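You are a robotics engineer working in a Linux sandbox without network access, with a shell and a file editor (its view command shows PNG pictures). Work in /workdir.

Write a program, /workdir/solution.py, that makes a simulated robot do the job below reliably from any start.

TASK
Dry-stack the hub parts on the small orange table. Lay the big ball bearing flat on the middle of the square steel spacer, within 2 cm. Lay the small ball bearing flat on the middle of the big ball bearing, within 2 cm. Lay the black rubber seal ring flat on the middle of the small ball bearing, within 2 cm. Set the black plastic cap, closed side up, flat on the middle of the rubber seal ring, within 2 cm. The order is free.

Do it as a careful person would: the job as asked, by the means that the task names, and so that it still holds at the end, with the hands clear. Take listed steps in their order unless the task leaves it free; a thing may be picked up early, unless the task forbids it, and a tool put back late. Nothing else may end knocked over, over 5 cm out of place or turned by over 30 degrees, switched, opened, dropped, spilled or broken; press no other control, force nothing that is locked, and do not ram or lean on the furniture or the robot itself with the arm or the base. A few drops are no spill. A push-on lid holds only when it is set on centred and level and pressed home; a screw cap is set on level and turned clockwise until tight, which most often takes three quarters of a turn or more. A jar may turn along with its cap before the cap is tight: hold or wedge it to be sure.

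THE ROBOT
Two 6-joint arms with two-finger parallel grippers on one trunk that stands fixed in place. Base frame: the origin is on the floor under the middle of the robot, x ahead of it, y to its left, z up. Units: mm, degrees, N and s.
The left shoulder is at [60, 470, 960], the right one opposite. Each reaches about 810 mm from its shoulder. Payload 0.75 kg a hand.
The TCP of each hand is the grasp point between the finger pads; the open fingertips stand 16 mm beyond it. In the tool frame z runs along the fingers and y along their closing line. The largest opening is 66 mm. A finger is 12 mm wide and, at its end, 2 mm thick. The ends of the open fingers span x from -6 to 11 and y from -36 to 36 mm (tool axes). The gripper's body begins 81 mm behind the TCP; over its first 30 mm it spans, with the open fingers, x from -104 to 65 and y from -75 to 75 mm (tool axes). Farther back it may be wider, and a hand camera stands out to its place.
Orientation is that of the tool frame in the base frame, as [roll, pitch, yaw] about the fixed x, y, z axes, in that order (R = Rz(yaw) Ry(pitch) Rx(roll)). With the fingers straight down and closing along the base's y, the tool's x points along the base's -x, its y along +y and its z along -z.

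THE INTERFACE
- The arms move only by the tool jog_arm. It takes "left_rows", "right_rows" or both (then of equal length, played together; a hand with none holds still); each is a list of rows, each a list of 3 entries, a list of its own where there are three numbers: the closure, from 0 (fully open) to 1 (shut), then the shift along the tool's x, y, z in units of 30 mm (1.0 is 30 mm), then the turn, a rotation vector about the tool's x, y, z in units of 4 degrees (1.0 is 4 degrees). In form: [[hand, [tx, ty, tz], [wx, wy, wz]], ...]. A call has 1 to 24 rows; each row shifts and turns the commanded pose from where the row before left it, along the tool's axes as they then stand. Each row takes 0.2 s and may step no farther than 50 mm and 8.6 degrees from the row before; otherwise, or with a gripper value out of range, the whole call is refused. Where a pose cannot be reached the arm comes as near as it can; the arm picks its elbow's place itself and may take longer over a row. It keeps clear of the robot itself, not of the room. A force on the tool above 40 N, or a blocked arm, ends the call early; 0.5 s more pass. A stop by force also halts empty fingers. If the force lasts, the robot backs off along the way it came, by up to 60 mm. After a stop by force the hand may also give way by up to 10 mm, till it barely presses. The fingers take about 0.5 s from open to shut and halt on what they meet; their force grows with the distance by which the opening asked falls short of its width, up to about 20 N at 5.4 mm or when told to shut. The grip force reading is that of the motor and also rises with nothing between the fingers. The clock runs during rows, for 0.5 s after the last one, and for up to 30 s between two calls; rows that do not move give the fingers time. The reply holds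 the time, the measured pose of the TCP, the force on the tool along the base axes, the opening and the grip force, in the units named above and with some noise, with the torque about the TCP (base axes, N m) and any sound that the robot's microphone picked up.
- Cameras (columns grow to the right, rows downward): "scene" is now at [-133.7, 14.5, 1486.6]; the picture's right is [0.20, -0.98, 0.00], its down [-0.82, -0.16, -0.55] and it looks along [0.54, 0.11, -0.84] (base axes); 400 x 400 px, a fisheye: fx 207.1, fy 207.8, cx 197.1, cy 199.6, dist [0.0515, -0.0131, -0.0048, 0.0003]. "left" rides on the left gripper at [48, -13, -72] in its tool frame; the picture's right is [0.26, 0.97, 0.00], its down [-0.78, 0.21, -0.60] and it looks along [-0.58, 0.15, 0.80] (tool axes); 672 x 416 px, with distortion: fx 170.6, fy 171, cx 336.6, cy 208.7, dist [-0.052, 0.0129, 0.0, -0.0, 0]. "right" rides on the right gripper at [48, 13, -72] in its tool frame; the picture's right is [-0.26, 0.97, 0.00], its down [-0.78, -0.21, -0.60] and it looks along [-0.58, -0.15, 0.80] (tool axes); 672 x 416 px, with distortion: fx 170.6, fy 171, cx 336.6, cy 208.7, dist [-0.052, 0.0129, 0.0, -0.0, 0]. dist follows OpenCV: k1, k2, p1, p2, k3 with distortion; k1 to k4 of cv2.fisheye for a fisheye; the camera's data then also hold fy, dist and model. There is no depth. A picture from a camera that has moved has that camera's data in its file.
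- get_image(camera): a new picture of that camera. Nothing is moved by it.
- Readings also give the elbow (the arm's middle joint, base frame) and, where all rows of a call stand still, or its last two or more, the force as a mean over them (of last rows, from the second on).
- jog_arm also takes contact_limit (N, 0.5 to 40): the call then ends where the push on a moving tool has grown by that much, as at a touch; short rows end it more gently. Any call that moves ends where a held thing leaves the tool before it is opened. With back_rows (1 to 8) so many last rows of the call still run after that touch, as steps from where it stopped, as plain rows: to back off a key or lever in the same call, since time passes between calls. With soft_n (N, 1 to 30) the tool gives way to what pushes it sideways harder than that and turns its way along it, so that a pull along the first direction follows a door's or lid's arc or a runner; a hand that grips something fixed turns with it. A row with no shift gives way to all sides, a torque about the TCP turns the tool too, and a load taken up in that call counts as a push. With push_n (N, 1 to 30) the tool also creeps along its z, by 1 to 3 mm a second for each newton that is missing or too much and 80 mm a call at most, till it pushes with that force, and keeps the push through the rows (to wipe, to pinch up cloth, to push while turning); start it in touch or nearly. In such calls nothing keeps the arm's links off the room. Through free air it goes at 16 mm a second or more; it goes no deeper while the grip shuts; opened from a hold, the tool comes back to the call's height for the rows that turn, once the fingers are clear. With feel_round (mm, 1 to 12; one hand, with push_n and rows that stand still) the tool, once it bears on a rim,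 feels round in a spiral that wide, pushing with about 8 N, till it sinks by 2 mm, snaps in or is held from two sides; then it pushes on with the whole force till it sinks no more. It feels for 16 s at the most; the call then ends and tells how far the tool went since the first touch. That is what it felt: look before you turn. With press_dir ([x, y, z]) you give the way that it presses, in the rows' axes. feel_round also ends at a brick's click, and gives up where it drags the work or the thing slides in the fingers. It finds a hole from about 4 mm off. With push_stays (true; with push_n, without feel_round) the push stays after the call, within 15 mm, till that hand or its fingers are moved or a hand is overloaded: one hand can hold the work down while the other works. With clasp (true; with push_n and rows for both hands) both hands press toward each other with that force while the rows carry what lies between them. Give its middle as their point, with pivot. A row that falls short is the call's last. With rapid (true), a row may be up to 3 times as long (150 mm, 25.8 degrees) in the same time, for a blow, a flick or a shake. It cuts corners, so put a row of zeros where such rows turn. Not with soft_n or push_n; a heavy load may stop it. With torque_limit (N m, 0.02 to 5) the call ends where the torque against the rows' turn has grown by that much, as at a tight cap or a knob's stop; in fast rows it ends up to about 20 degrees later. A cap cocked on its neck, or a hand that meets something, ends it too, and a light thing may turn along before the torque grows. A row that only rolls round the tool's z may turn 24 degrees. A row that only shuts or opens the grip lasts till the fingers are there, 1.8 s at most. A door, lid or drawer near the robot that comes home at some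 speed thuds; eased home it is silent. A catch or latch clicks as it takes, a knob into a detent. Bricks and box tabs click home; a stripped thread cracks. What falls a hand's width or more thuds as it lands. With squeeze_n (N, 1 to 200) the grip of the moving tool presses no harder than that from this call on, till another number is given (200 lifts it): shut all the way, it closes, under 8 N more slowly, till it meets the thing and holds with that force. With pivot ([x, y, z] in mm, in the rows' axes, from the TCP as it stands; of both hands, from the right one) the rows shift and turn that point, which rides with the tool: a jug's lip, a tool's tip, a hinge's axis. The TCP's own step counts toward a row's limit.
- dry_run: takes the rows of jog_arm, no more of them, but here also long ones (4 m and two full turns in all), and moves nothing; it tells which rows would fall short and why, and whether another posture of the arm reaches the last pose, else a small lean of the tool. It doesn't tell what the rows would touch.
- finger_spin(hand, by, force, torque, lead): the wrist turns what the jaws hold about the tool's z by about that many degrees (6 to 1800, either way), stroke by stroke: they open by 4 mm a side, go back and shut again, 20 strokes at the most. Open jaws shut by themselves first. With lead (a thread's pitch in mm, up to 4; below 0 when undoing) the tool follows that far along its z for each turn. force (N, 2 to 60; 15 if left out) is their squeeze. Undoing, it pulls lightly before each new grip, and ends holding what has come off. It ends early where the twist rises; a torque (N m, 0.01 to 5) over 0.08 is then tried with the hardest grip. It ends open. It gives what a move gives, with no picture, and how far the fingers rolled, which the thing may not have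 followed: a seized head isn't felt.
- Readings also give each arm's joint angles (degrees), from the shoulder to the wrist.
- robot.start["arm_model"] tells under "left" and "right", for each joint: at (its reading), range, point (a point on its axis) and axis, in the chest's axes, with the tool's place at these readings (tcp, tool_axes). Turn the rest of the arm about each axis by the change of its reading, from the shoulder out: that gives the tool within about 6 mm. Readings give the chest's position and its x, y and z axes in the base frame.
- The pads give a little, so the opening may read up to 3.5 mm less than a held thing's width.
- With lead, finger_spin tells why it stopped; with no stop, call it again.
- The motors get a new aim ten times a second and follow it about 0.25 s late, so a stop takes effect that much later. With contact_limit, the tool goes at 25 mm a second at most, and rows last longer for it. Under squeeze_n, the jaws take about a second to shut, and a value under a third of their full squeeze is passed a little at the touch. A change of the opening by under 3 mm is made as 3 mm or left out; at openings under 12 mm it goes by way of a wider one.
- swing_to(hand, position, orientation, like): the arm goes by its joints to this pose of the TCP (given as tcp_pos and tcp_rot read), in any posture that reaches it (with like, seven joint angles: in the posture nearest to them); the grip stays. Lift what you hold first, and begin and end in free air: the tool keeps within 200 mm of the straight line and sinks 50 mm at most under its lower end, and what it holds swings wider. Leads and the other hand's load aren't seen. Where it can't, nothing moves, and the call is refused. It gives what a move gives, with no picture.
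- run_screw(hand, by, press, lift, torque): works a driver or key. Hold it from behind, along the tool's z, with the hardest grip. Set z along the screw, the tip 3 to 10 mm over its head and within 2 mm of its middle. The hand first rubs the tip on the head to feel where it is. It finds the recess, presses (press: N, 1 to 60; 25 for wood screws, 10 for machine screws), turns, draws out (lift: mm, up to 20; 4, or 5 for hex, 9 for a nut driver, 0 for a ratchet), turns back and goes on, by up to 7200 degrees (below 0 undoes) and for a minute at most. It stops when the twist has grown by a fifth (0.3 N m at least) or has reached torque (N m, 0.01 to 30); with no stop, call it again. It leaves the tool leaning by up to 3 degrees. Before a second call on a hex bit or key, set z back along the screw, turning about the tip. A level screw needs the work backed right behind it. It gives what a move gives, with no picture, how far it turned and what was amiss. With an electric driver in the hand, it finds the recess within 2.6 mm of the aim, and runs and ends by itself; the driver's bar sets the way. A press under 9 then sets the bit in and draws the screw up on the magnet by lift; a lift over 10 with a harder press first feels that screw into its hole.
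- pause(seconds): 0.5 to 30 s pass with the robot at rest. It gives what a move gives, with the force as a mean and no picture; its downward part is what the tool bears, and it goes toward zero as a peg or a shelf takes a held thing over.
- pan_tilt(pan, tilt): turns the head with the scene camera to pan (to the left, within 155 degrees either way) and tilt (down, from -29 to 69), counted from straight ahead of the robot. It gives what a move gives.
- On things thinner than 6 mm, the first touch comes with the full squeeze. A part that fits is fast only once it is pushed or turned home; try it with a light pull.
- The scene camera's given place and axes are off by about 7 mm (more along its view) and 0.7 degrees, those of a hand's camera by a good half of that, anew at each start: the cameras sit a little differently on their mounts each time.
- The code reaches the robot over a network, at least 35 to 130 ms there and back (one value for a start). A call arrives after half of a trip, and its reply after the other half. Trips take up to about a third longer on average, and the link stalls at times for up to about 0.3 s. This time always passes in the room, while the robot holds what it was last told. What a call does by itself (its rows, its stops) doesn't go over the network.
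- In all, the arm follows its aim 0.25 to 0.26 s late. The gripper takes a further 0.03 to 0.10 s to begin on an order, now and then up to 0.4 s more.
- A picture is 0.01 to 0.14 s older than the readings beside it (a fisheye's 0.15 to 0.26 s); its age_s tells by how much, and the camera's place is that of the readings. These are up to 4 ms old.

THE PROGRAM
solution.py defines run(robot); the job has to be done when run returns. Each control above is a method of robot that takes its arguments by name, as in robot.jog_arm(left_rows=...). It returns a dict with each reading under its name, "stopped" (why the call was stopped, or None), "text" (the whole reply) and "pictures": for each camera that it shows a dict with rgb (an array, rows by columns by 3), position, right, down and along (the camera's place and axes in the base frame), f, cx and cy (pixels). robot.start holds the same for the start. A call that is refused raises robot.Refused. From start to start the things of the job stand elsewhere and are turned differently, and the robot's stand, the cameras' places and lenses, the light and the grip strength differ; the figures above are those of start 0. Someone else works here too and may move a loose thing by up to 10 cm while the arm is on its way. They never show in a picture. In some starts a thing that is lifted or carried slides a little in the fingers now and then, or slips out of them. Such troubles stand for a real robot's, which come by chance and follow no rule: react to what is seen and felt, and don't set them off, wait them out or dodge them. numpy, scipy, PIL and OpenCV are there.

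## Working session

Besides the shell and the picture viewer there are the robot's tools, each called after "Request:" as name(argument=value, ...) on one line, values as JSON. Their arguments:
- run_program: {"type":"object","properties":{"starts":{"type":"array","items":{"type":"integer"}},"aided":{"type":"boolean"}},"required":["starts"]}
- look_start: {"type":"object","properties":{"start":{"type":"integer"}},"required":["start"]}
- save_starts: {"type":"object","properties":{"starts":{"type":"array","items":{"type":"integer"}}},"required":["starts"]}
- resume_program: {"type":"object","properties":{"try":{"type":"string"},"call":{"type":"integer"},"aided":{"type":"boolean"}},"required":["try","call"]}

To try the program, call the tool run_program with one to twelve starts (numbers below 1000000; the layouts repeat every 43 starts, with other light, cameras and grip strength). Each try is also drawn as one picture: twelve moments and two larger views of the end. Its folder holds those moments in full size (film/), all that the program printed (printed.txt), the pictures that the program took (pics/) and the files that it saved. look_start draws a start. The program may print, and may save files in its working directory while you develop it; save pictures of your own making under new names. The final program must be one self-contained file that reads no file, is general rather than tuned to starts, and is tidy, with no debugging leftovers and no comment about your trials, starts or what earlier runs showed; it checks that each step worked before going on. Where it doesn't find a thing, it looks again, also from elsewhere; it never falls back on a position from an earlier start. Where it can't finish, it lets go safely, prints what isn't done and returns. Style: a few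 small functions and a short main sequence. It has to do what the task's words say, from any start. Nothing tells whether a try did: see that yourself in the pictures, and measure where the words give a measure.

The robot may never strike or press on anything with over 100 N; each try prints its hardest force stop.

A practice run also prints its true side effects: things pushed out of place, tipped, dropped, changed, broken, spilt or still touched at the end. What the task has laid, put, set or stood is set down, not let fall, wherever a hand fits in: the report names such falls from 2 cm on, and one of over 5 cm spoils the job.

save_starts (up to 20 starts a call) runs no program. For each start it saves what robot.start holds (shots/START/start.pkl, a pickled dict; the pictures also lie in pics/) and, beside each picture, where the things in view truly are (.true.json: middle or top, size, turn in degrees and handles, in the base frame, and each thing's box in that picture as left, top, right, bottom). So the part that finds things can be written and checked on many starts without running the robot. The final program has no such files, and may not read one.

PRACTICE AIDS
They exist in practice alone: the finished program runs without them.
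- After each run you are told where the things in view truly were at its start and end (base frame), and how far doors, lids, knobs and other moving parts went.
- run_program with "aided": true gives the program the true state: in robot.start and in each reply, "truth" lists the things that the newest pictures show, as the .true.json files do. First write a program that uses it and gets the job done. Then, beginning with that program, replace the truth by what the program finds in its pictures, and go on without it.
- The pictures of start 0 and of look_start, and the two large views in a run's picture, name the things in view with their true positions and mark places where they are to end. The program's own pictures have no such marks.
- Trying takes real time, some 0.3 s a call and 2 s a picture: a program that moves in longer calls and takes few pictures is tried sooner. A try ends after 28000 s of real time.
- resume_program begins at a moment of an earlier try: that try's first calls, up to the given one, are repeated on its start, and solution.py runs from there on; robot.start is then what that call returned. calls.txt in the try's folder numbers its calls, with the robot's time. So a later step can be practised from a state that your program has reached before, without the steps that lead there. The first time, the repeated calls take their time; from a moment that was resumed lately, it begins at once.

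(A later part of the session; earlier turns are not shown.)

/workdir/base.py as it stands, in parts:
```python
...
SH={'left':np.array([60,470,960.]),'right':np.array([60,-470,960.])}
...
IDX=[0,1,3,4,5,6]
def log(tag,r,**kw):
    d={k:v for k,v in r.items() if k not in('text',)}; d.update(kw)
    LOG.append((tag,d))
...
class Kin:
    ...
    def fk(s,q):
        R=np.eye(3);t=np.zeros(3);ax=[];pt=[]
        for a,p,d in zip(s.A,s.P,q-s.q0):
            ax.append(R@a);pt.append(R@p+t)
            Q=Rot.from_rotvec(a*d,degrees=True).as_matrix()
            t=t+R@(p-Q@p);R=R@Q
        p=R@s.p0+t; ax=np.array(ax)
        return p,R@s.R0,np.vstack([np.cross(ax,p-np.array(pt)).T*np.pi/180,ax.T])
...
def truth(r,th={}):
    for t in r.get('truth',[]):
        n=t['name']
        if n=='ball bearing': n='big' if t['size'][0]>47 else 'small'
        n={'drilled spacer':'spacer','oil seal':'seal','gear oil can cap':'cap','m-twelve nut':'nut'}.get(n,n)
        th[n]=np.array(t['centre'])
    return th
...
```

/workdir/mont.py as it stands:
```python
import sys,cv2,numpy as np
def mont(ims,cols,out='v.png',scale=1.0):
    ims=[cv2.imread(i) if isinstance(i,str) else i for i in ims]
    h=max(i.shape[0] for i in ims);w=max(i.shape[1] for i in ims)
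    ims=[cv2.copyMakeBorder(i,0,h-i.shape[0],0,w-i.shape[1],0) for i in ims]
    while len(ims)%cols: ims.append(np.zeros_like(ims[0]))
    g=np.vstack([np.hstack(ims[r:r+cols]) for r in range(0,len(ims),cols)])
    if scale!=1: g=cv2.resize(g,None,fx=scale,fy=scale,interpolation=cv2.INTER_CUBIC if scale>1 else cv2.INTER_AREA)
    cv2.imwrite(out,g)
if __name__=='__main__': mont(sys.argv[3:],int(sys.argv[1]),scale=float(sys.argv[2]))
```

```bash
cd /workdir; python3 t4.py 2>&1 | head -90; python3 lay.py | cut -c1-190; nproc
```

```text
0 l hover spacer tilt21 [0. 0. 0.] 0.86 | 0.94 1.00 [-6.3  7.4 -2. ] [-0.1  2.6  0. ] 0.1
0 l low spacer   tilt21 [ 0.  -0.2 -0. ] 0.86 | 0.79 1.00 [-5.   7.2 -2.4] [0.2 2.5 0. ] 0.1
0 l hover big    tilt22 [ 0.1 -0.2  0.1] 0.85 | 0.97 0.92 [-9.4  8.4 -0.7] [-0.2  2.3  0. ] 0.1
0 l low big      tilt22 [-0.2 -0.2 -0.7] 0.82 | 0.94 0.88 [-7.4  8.2 -1.3] [-0.5  2.1  0. ] 0.1
0 l hover seal   tilt22 [  6.4  -5.8 -11. ] 0.50 | 0.93 0.95 [-8.6  4.5  3.3] [-0.1  2.8  0. ] 0.0
0 l low seal     tilt22 [ 0.  -0.1 -0.1] 0.81 | 0.96 0.97 [-7.2  4.6  1.7] [-0.1  2.7  0. ] 0.0
0 l hover cap    tilt31 [ 0.  -0.1  0. ] 0.88 | 0.97 0.82 [-7.7  6.3  0.2] [-0.8  1.7  0. ] 0.0
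0 l low cap      tilt30 [-0.  -0.2  0. ] 0.89 | 0.97 0.81 [-6.5  5.7 -1.5] [-1.2  2.7  0. ] 0.0
0 r hover spacer tilt26 [0. 0. 0.] 0.73 | 0.82 1.00 [ -8.7 -11.7  -4.1] [-1.2  3.1  0. ] 0.1
0 r low spacer   tilt26 [-0.  -0.3 -0.1] 0.83 | 0.80 0.72 [-11.6 -11.7  -2.4] [-0.2 -1.6  0. ] 0.1
0 r hover small  tilt22 [-0.1 -0.2 -0.1] 0.84 | 0.96 0.80 [-9.6 -7.2  0.7] [-0.3  2.2  0. ] 0.1
0 r low small    tilt22 [-0. -0. -0.] 0.86 | 0.97 0.77 [-8.5 -7.1 -0.1] [-0.5  2.6  0. ] 0.1
2 l hover spacer tilt47 [0. 0. 0.] 0.98 | 0.80 0.79 [-0.8  0.9  1. ] [ 0.5 -0.1  0. ] 0.1
2 l low spacer   tilt46 [-0.1  0.1  0.1] 0.98 | 0.86 0.99 [-1.   0.6  0.6] [ 0.4 -0.3  0. ] 0.1
2 l hover big    tilt22 [-0.1  0.   0.2] 0.98 | 0.97 0.94 [-1.1 -0.4  2.7] [-0.1  0.   0. ] 0.1
2 l low big      tilt22 [-0.1 -0.1  0. ] 0.93 | 0.96 0.90 [-1.2 -0.2  2.1] [-0.1 -0.2  0. ] 0.1
2 r hover spacer tilt29 [0. 0. 0.] 0.96 | 0.85 0.99 [ 1.  -3.7  1.9] [-5.1 -0.3  0. ] 0.1
2 r low spacer   tilt29 [-0.1  0.  -0. ] 0.98 | 0.76 0.85 [-1.7 -0.6  3.1] [-2.5 -1.7  0. ] 0.1
2 r hover small  tilt23 [-0.1 -0.1  0.1] 0.97 | 0.92 0.95 [ 0.7 -4.5  5.1] [-3.9 -0.3  0. ] 0.1
2 r low small    tilt22 [-0.1 -0.  -0. ] 0.97 | 0.83 0.86 [-0.4 -1.2  5. ] [-4.5 -0.1  0. ] 0.1
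2 r hover seal   tilt22 [-0.1  0.1 -0. ] 0.91 | 0.97 0.96 [ 0.9 -3.1  5.8] [-3.7 -0.8  0. ] 0.0
2 r low seal     tilt22 [ 0.  0. -0.] 0.94 | 0.98 0.98 [ 0.4 -0.4  4.2] [-4.3 -1.5  0. ] 0.0
2 r hover cap    tilt28 [-0.1  0.  -0.1] 0.98 | 0.97 0.86 [-0.6 -3.7  3.9] [-1.7 -0.4  0. ] 0.0
2 r low cap      tilt28 [-0.   0.  -0.1] 0.96 | 0.98 0.81 [-1.1 -0.8  3.5] [-2.4  0.   0. ] 0.0
7 l hover spacer tilt49 [0. 0. 0.] 0.95 | 0.84 0.89 [ 1.9 -4.3  8.9] [-1.4 -1.5  0. ] 0.1
7 l low spacer   tilt47 [ 0.1  0.1 -0.1] 0.88 | 0.46 0.51 [11.4 -2.3 -0.9] [-1.3 -1.9  0. ] 0.1
7 l hover big    tilt23 [ 0.3 -0.1 -0.5] 0.97 | 0.92 0.99 [ 5.2 -7.6  5.1] [-1.1 -2.   0. ] 0.1
7 l low big      tilt23 [ 0.2 -0.1 -0.4] 0.99 | 0.87 0.96 [ 3.8 -6.7  5. ] [-1.7 -1.9  0. ] 0.1
7 l hover seal   tilt28 [ 0.2 -0.  -0.5] 1.00 | 0.94 0.90 [ 1.1 -5.1  9.9] [-0.9 -1.8  0. ] 0.0
7 l low seal     tilt28 [ 0.2 -0.2 -0.5] 1.00 | 0.92 0.92 [-0.  -4.   7.9] [-1.2 -1.9  0. ] 0.0
7 r hover small  tilt22 [0. 0. 0.] 0.88 | 0.81 0.83 [-1.5 12.9 10.7] [ 4.5 -1.5  0. ] 0.1
7 r low small    tilt21 [-0.1  0.2 -0. ] 0.99 | 0.83 0.81 [-3.1  8.8  9.5] [ 5.2 -1.5  0. ] 0.1
7 r hover cap    tilt42 [-0.1 -0.  -0. ] 0.99 | 0.98 0.68 [-2.5  8.2 11.2] [ 2.5 -1.   0. ] 0.0
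7 r low cap      tilt41 [-0.1 -0.   0.1] 0.96 | 0.96 0.69 [-3.5  3.5  9.1] [ 4.8 -0.2  0. ] 0.0
13 l hover spacer tilt21 [0. 0. 0.] 0.99 | 0.84 0.84 [-4.  -0.3  1.3] [ 1.  -5.6  0. ] 0.1
13 l low spacer   tilt21 [-0. -0. -0.] 0.99 | 0.81 0.87 [-0.9 -0.1 -0.8] [0.5 1.1 0. ] 0.1
13 l hover small  tilt51 [0.  0.1 0. ] 0.97 | 0.89 0.72 [-5.1 -4.   1.3] [-0.2  0.9  0. ] 0.1
13 l low small    tilt51 [0.1 0.1 0.1] 0.97 | 0.76 0.83 [-4.7 -4.  -0.4] [-0.2  1.1  0. ] 0.1
13 l hover cap    tilt23 [0.1 0.1 0. ] 0.98 | 0.99 0.94 [-2.9  0.9  2.9] [0.6 0.2 0. ] 0.0
13 l low cap      tilt22 [ 0.   0.1 -0. ] 0.99 | 0.99 0.91 [-3.   0.1  2.6] [0.7 1.5 0. ] 0.0
13 r hover spacer tilt47 [0. 0. 0.] 0.99 | 0.78 0.87 [1.3 4.  1.5] [ 0.7 -0.5  0. ] 0.1
13 r low spacer   tilt46 [-0.2 -0.1 -0.1] 0.98 | 0.87 1.00 [0.3 3.  1.2] [ 0.7 -0.5  0. ] 0.1
13 r hover big    tilt49 [-0.4 -0.1  0.1] 0.99 | 0.92 0.85 [-0.5  4.4  4.3] [ 0.9 -0.3  0. ] 0.1
13 r low big      tilt48 [-0.4  0.1  0. ] 0.96 | 0.72 0.91 [-1.5  3.1  3. ] [ 0.9 -0.6  0. ] 0.1
13 r hover seal   tilt22 [-0.3  0.1  0.1] 0.99 | 0.98 0.99 [-0.5  3.   6.2] [-0.  -1.4  0. ] 0.0
13 r low seal     tilt22 [-0.2 -0.   0.1] 0.96 | 0.98 0.99 [-1.3  2.7  4.7] [ 0.2 -0.9  0. ] 0.0
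15 l hover big    tilt21 [0. 0. 0.] 0.98 | 0.96 0.93 [-3.4 -2.3  5. ] [-2.2 -0.7  0. ] 0.1
15 l low big      tilt21 [-0.  -0.1 -0.1] 0.99 | 0.88 0.84 [-4.1 -0.8  5.5] [-2.7 -0.2  0. ] 0.1
15 l hover seal   tilt24 [ 0.  -0.  -0.1] 0.99 | 0.96 0.98 [-4.9 -1.6  8.4] [-2.3  0.3  0. ] 0.0
15 l low seal     tilt23 [ 0.1  0.  -0. ] 0.99 | 0.97 0.97 [-4.9 -0.2  6.8] [-2.4 -0.2  0. ] 0.0
15 r hover small  tilt22 [0. 0. 0.] 0.75 | 0.80 0.77 [-4.   8.  11.4] [ 1.3 -0.9  0. ] 0.1
15 r low small    tilt21 [ 0.2 -0.2  1. ] 0.86 | 0.87 0.76 [-4.9  5.1  9.4] [ 2.4 -0.9  0. ] 0.1
15 r hover cap    tilt27 [ 0.2 -0.1  0.9] 0.85 | 0.98 0.75 [-4.1  5.5 10.9] [ 2.4 -0.8  0. ] 0.0
15 r low cap      tilt25 [ 0.3 -0.   0.8] 0.86 | 0.99 0.78 [-4.2  2.6  8. ] [ 1.  -1.3  0. ] 0.0
18 l hover spacer tilt22 [0. 0. 0.] 0.99 | 0.76 1.00 [ 0.  14.1 -5.8] [7.9 1.3 0. ] 0.1
18 l low spacer   tilt21 [-0.1  0.  -0. ] 1.00 | 0.71 1.00 [ 0.6  7.7 -6.8] [8.2 1.3 0. ] 0.1
18 l hover big    tilt22 [-0.1  0.1 -0. ] 0.99 | 0.96 0.97 [-0.7 16.9 -3.3] [7.5 1.1 0. ] 0.1
18 l low big      tilt22 [-0.1  0.1 -0.1] 0.99 | 0.92 0.94 [-0.3  9.5 -3.5] [8.3 1.2 0. ] 0.1
18 l hover seal   tilt39 [-0.   0.1 -0. ] 1.00 | 0.95 0.93 [-3.3  4.8 -3.3] [7.2 1.1 0. ] 0.0
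18 l low seal     tilt40 [-0.1  0.  -0.1] 1.00 | 0.96 0.95 [-3.1 -2.  -5.8] [8.4 1.1 0. ] 0.0
18 l hover cap    tilt47 [-0.1  0.1 -0.1] 0.99 | 0.84 0.53 [-2.   3.5 -6.7] [2.9 0.4 0. ] 0.0
18 l low cap      tilt46 [-0.  -0.1  0. ] 1.00 | 0.94 0.68 [-1.9 -4.4 -8.9] [6.5 1.8 0. ] 0.0
18 r hover spacer tilt22 [0. 0. 0.] 0.98 | 0.92 0.99 [-4.2 -2.  -0. ] [-0.4  1.3  0. ] 0.1
18 r low spacer   tilt21 [ 0.   0.  -0.1] 0.99 | 0.92 0.97 [-3.4 -1.6 -0.2] [-0.2  1.3  0. ] 0.1
18 r hover small  tilt22 [-0.  -0.  -0.1] 0.99 | 0.88 0.78 [-6.  -1.1  4.3] [-0.3  1.   0. ] 0.1
18 r low small    tilt22 [0.  0.1 0. ] 0.99 | 0.93 0.73 [-5.7 -1.5  3.7] [-0.2  2.   0. ] 0.1
 0 spa 418,  18 L577 R605| big 303,  36 L497 R561| sma 496,-121 L734 R558| sea 467, 195 L491 R780| cap 531,  67 L620 R714|  min73 {985.0} {0} []
 1 spa 454,  48 L577 R651| big 335,  85 L473 R619| sma 350,-112 L650 R461| sea 417, 141 L485 R708| cap 459, -94 L691 R548|  min99 {985.0} {0} []
 2 spa 509, -47 L685 R617| big 381,  56 L524 R616| sma 410,-109 L677 R503| sea 379,  -7 L574 R562| cap 562,-129 L782 R607|  min52 {985.0} {0} []
 3 spa 488,  78 L580 R695| big 383,  85 L503 R642| sma 346, -75 L615 R488| sea 646, 127 L679 R837| cap 573,-106 L771 R629|  min105 {985.0} {0} []
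 4 spa 427,  99 L522 R677| big 327, 106 L451 R635| sma 337, -72 L609 R485| sea 550,  84 L624 R740| cap 485,-133 L738 R542|  min86 {985.0} {0} []
 5 spa 528, -84 L725 R607| big 406, -59 L632 R537| sma 372,-161 L704 R439| sea 475,  53 L588 R668| cap 500,-176 L782 R529|  min96 {985.0} {0} []
 6 spa 465, -48 L658 R585| big 378,  73 L509 R629| sma 424,-165 L732 R475| sea 571,   9 L688 R700| cap 641,-178 L870 R650|  min70 {985.0} {0} []
 7 spa 588,  27 L689 R725| big 343,  83 L479 R621| sma 425,-102 L679 R518| sea 571, 142 L607 R797| cap 596, -78 L767 R664|  min88 {985.0} {0} []
 8 spa 444, -25 L626 R588| big 334,  75 L481 R610| sma 346,-105 L642 R464| sea 482,  98 L563 R708| cap 501,-200 L802 R517|  min103 {985.0} {0} []
 9 spa 534, -88 L732 R609| big 371,  30 L539 R589| sma 437, -63 L653 R555| sea 452,  85 L549 R679| cap 536,-183 L808 R556|  min95 {985.0} {0} []
10 spa 463,  13 L609 R629| big 428, 189 L463 R755| sma 474, -90 L696 R562| sea 490, 104 L565 R717| cap 558, -58 L726 R646|  min65 {985.0} {0} []
11 spa 359,  39 L525 R590| big 335, 148 L423 R676| sma 428,-113 L689 R513| sea 444,  85 L544 R675| cap 492,-124 L734 R553|  min65 {985.0} {0} []
12 spa 417,  28 L568 R613| big 351, 141 L439 R677| sma 383,-114 L667 R481| sea 549,  91 L619 R744| cap 519,-143 L766 R564|  min78 {985.0} {0} []
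13 spa 457,  83 L554 R681| big 583, -24 L719 R687| sma 630,  72 L695 R787| sea 445, -92 L681 R540| cap 416, 176 L462 R738|  min64 {985.0} {0} []
14 spa 569,  61 L653 R736| big 457,  53 L576 R657| sma 439, -49 L643 R566| sea 480, 182 L509 R776| cap 573, -55 L734 R660|  min69 {985.0} {0} []
15 spa 622,  23 L718 R748| big 376,  52 L524 R610| sma 412, -66 L641 R536| sea 527, 105 L593 R741| cap 526, -95 L732 R598|  min118 {985.0} {0} []
16 spa 445,  31 L584 R632| big 393, 142 L467 R697| sma 388,-100 L658 R494| sea 586, 169 L606 R828| cap 458, -61 L664 R571|  min80 {985.0} {0} []
17 spa 399, -18 L594 R565| big 345,  84 L480 R623| sma 369,-135 L679 R456| sea 423,  74 L537 R654| cap 453,-136 L722 R516|  min79 {985.0} {0} []
18 spa 350, -21 L570 R535| big 376, 127 L466 R675| sma 401,-102 L666 R502| sea 612, 117 L655 R806| cap 561,   6 L683 R691|  min96 {985.0} {0} []
19 spa 358,  21 L539 R574| big 388, 139 L466 R692| sma 323,-119 L645 R439| sea 502, 100 L576 R721| cap 513,-108 L734 R580|  min65 {985.0} {0} []
20 spa 431, -15 L611 R587| big 379, 102 L487 R655| sma 323, -99 L627 R455| sea 531,  84 L609 R727| cap 407,-115 L680 R496|  min86 {985.0} {0} []
21 spa 487,  55 L595 R677| big 356,  25 L534 R577| sma 348, -56 L600 R504| sea 564,  58 L651 R730| cap 577, -21 L713 R685|  min77 {985.0} {0} []
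22 spa 464,  -7 L625 R614| big 385,  92 L499 R649| sma 338,-116 L649 R450| sea 482, 119 L549 R725| cap 479,-125 L728 R543|  min101 {985.0} {0} []
23 spa 452, -81 L676 R552| big 347,  50 L509 R594| sma 354,-100 L641 R473| sea 466, 111 L542 R709| cap 524,   7 L655 R665|  min100 {985.0} {0} []
24 spa 329, -61 L595 R490| big 380,  59 L521 R618| sma 370,-147 L690 R448| sea 471,  16 L612 R636| cap 524,-123 L753 R579|  min66 {985.0} {0} []
25 spa 521, -62 L704 R616| big 595, 110 L645 R789| sma 409, -47 L624 R548| seal -- | cap 549,-168 L804 R575|  min71 {985.0} {0} []
26 spa 612, -67 L770 R683| big 444, 108 L528 R694| sma 390, -50 L616 R534| sea 615,  46 L698 R758| cap 490, -27 L657 R617|  min103 {985.0} {0} []
27 spa 342,  14 L536 R560| big 566, -10 L697 R684| sma 575,  90 L640 R761| sea 438, -94 L679 R533| cap 383, 188 L429 R733|  min100 {985.0} {0} []
28 spa 561,  57 L649 R727| big 347,  52 L507 R596| sma 444,-140 L721 R506| sea 644, 144 L669 R847| cap 550, -48 L713 R647|  min106 {985.0} {0} []
29 spa 364, -38 L592 R528| big 395, 133 L475 R690| sma 358,-132 L672 R451| sea 509, 124 L567 R745| cap 602, -35 L741 R695|  min92 {985.0} {0} []
30 spa 461,  35 L592 R645| big 365,  96 L483 R643| sma 375,-118 L667 R472| sea 571, 119 L620 R780| cap 492, -74 L695 R586|  min80 {985.0} {0} []
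31 spa 582,  15 L692 R713| big 406, -57 L630 R539| sma 538, 144 L579 R778| sea 284,  27 L496 R545| cap 307, 131 L419 R650|  min48 {985.0} {0} []
32 spa 395, -38 L609 R547| big 339, 110 L455 R644| sma 392,-141 L695 R467| sea 460,  74 L563 R675| cap 479,-137 L738 R535|  min87 {985.0} {0} []
33 spa 461,  27 L598 R639| big 347,   8 L544 R558| sma 455, -98 L692 R543| sea 462, 202 L483 R783| cap 627,  -2 L738 R735|  min60 {985.0} {0} []
34 spa 412, -97 L667 R513| big 402,  56 L537 R627| sma 372,-198 L737 R414| sea 600,  89 L661 R777| cap 496,-124 L737 R557|  min88 {985.0} {0} []
35 spa 440, -37 L634 R576| big 371,  94 L488 R644| sma 360,-129 L670 R454| sea 624,  78 L687 R786| cap 625, -34 L757 R714|  min85 {985.0} {0} []
36 spa 556,  48 L651 R717| big 431,  49 L561 R638| sma 479,-120 L724 R546| sea 632,  89 L687 R800| cap 645, -74 L799 R706|  min86 {985.0} {0} []
37 spa 463,   7 L614 R624| big 563, -58 L729 R650| sma 425, 119 L506 R693| sea 401,-101 L665 R502| cap 473, 183 L503 R773|  min80 {985.0} {0} []
38 spa 332, -36 L574 R512| big 356, 132 L449 R671| sma 337,-129 L660 R439| sea 632,  40 L716 R766| cap 545,  -6 L680 R671|  min93 {985.0} {0} []
39 spa 523,  40 L632 R689| big 456, 155 L506 R740| sma 407, -22 L602 R567| sea 604, 187 L613 R853| cap 544, -66 L722 R630|  min86 {985.0} {0} []
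40 spa 474,  37 L599 R655| big 423, 173 L469 R738| sma 480,-100 L708 R560| sea 569, 150 L601 R802| cap 614,  49 L696 R759|  min111 {985.0} {0} []
41 spa 494,  43 L609 R672| big 407, 120 L493 R684| sma 391, -94 L654 R501| sea 477, 122 L543 R724| cap 533,-130 L764 R583|  min67 {985.0} {0} []
42 spa 617,  -8 L734 R724| big 447,  58 L565 R655| sma 436, -88 L673 R536| sea 521,   9 L652 R665| cap 505, -59 L691 R606|  min70 {985.0} {0} []
43 spa 418,  18 L577 R605| big 303,  36 L497 R561| sma 496,-121 L734 R558| sea 467, 195 L491 R780| cap 531,  67 L620 R714|  min73 {985.0} {0} []
44 spa 454,  48 L577 R651| big 335,  85 L473 R619| sma 350,-112 L650 R461| sea 417, 141 L485 R708| cap 459, -94 L691 R548|  min99 {985.0} {0} []
45 spa 509, -47 L685 R617| big 381,  56 L524 R616| sma 410,-109 L677 R503| sea 379,  -7 L574 R562| cap 562,-129 L782 R607|  min52 {985.0} {0} []
{('nut', (22.0, 19.0, 10.0)), ('small', (42.0, 42.0, 16.0)), ('spacer', (66.0, 66.0, 16.0)), ('big', (52.0, 52.0, 16.0)), ('lever', ()), ('table', ()), ('cap', (39.0, 39.0, 16.0)), ('seal', 
2
```

View /workdir/runs/006_start0/film.png

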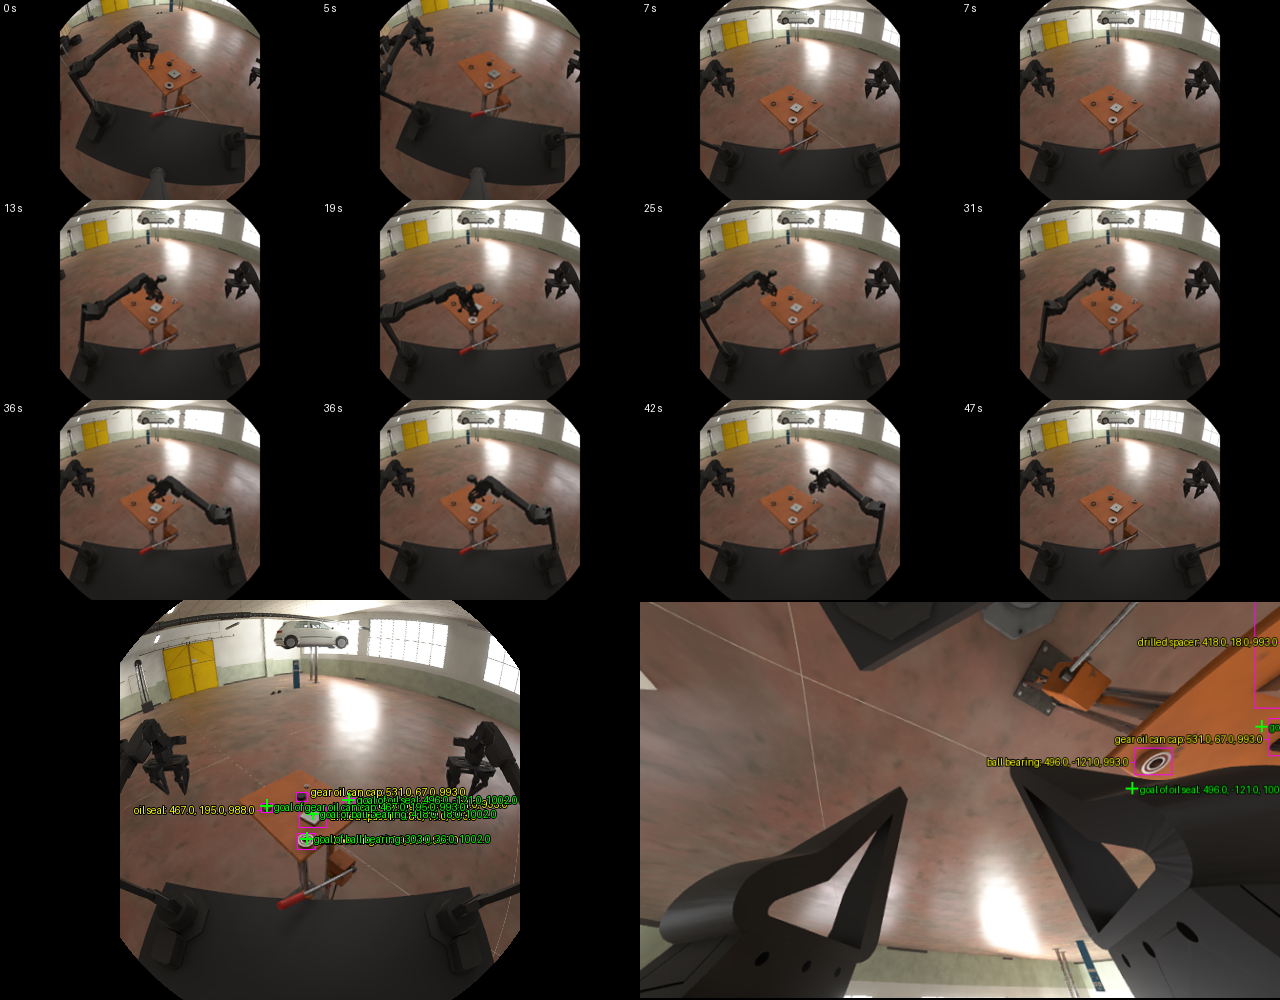

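```bash
cd /workdir; cat > t6.py <<'E'
import pickle
from base import *
for s in (0,2,7,13,15,18):
    L=pickle.load(open(f'runs/006_start{s}/log.pkl','rb')); st=pickle.load(open(f'shots/{s}/start.pkl','rb'))
    th={};out=[]
    for h in SH:
        K=Kin(st['arm_model'][h]);E=[]
        for t,r in L:
            if h+'_tcp_pos' in r and r.get('hand')==h:
                p,R,J=K.fk(np.array(r[h+'_joint angles'])[IDX])
                E.append([*(p-r[h+'_tcp_pos']),*Rot.from_matrix(R@Rot.from_euler('xyz',r[h+'_tcp_rot'],degrees=True).as_matrix().T).as_rotvec(degrees=True)])
        print(s,h,np.mean(E,0),np.std(E,0))
    for t,r in L:
        old=dict(th);truth(r,th)
        for n in old:
            if np.linalg.norm(old[n]-th[n])>3: print('   moved',n,old[n],th[n],t,r.get('hand'))
print(st['arm_model']['left']); print(st.keys())
E
python3 t6.py; cat runs/006_start0/calls.txt | head -20
```

```text
0 left [0.05 0.02 0.1  0.   0.   0.01] [0.29 0.23 0.35 0.06 0.07 0.05]
0 right [-0.17  0.01 -0.01  0.02  0.03  0.02] [0.3  0.18 0.31 0.04 0.05 0.05]
2 left [-0.07 -0.04  0.02  0.02 -0.   -0.04] [0.14 0.16 0.48 0.05 0.05 0.04]
2 right [ 0.06 -0.07  0.05  0.01  0.   -0.  ] [0.2  0.23 0.37 0.04 0.05 0.05]
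7 left [ 0.03 -0.07  0.06 -0.   -0.02 -0.01] [0.28 0.17 0.28 0.05 0.05 0.05]
7 right [ 0.16  0.16  0.05  0.   -0.03 -0.  ] [0.27 0.32 0.37 0.05 0.06 0.05]
   moved spacer [588.  27. 993.] [546.  70. 993.] go left
13 left [-0.03 -0.05  0.12 -0.   -0.01 -0.01] [0.15 0.2  0.39 0.06 0.04 0.05]
13 right [ 0.04 -0.09  0.12  0.   -0.01 -0.02] [0.29 0.22 0.42 0.04 0.04 0.04]
15 left [ 0.05 -0.18  0.14 -0.01 -0.01 -0.02] [0.23 0.27 0.24 0.06 0.03 0.04]
15 right [ 0.08 -0.06  0.03 -0.02 -0.    0.03] [0.14 0.33 0.33 0.04 0.05 0.05]
18 left [ 0.05  0.07  0.07 -0.02  0.01  0.  ] [0.24 0.23 0.29 0.04 0.04 0.05]
18 right [ 0.09 -0.1   0.04 -0.01  0.   -0.  ] [0.26 0.14 0.27 0.05 0.04 0.03]
{'at': [59.62, 11.91, 0.0, 56.53, 0.11, 112.4, 59.52], 'range': [[-175.0, 175.0], [-104.0, 70.0], [0.0, 0.0], [2.0, 178.0], [-175.0, 175.0], [-105.0, 126.0], [-175.0, 175.0]], 'point': [[60.0, 470.0, -48.1], [60.0, 470.0, 0.0], [60.0, 470.0, 0.0], [120.8, 366.3, 281.3], [214.9, 205.9, 354.8], [261.9, 125.7, 391.5], [261.0, 126.9, 286.8]], 'axis': [[0.0, 0.0, -1.0], [0.8627, 0.5058, 0.0], [0.0, 0.0, 0.0], [0.8627, 0.5058, 0.0], [-0.4704, 0.8023, -0.3676], [0.863, 0.5052, -0.0018], [0.0089, -0.0117, 0.9999]], 'slides': [False, False, False, False, False, False, False], 'tcp': [260.2, 128.0, 191.8], 'tool_axes': [[-1.0, 0.0015, 0.0081], [0.0016, 0.9999, 0.0117], [-0.0081, 0.0117, -0.9999]]}
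dict_keys(['stopped', 'text', 'clock', 'left_tcp_pos', 'left_tcp_rot', 'left_wrist_force', 'left_wrist_torque', 'left_width', 'left_grip_force', 'left_joint angles', 'left_elbow', 'right_tcp_pos', 'right_tcp_rot', 'right_wrist_force', 'right_wrist_torque', 'right_width', 'right_grip_force', 'right_joint angles', 'right_elbow', 'chest position', 'chest axes', 'head pan, tilt', 'pictures', 'arm_model'])
1 1.2 s jog_arm
2 2.5 s swing_to
3 3.7 s jog_arm
4 5.2 s swing_to
5 6.5 s pan_tilt
6 6.6 s get_image
7 8.4 s swing_to
8 9.6 s jog_arm
9 9.8 s get_image
10 11.2 s jog_arm
11 11.3 s get_image
12 12.7 s jog_arm
13 14.2 s swing_to
14 15.5 s jog_arm
15 15.6 s get_image
16 17.2 s jog_arm
17 17.6 s get_image
18 19.0 s jog_arm
19 20.4 s swing_to
20 21.6 s jog_arm
```

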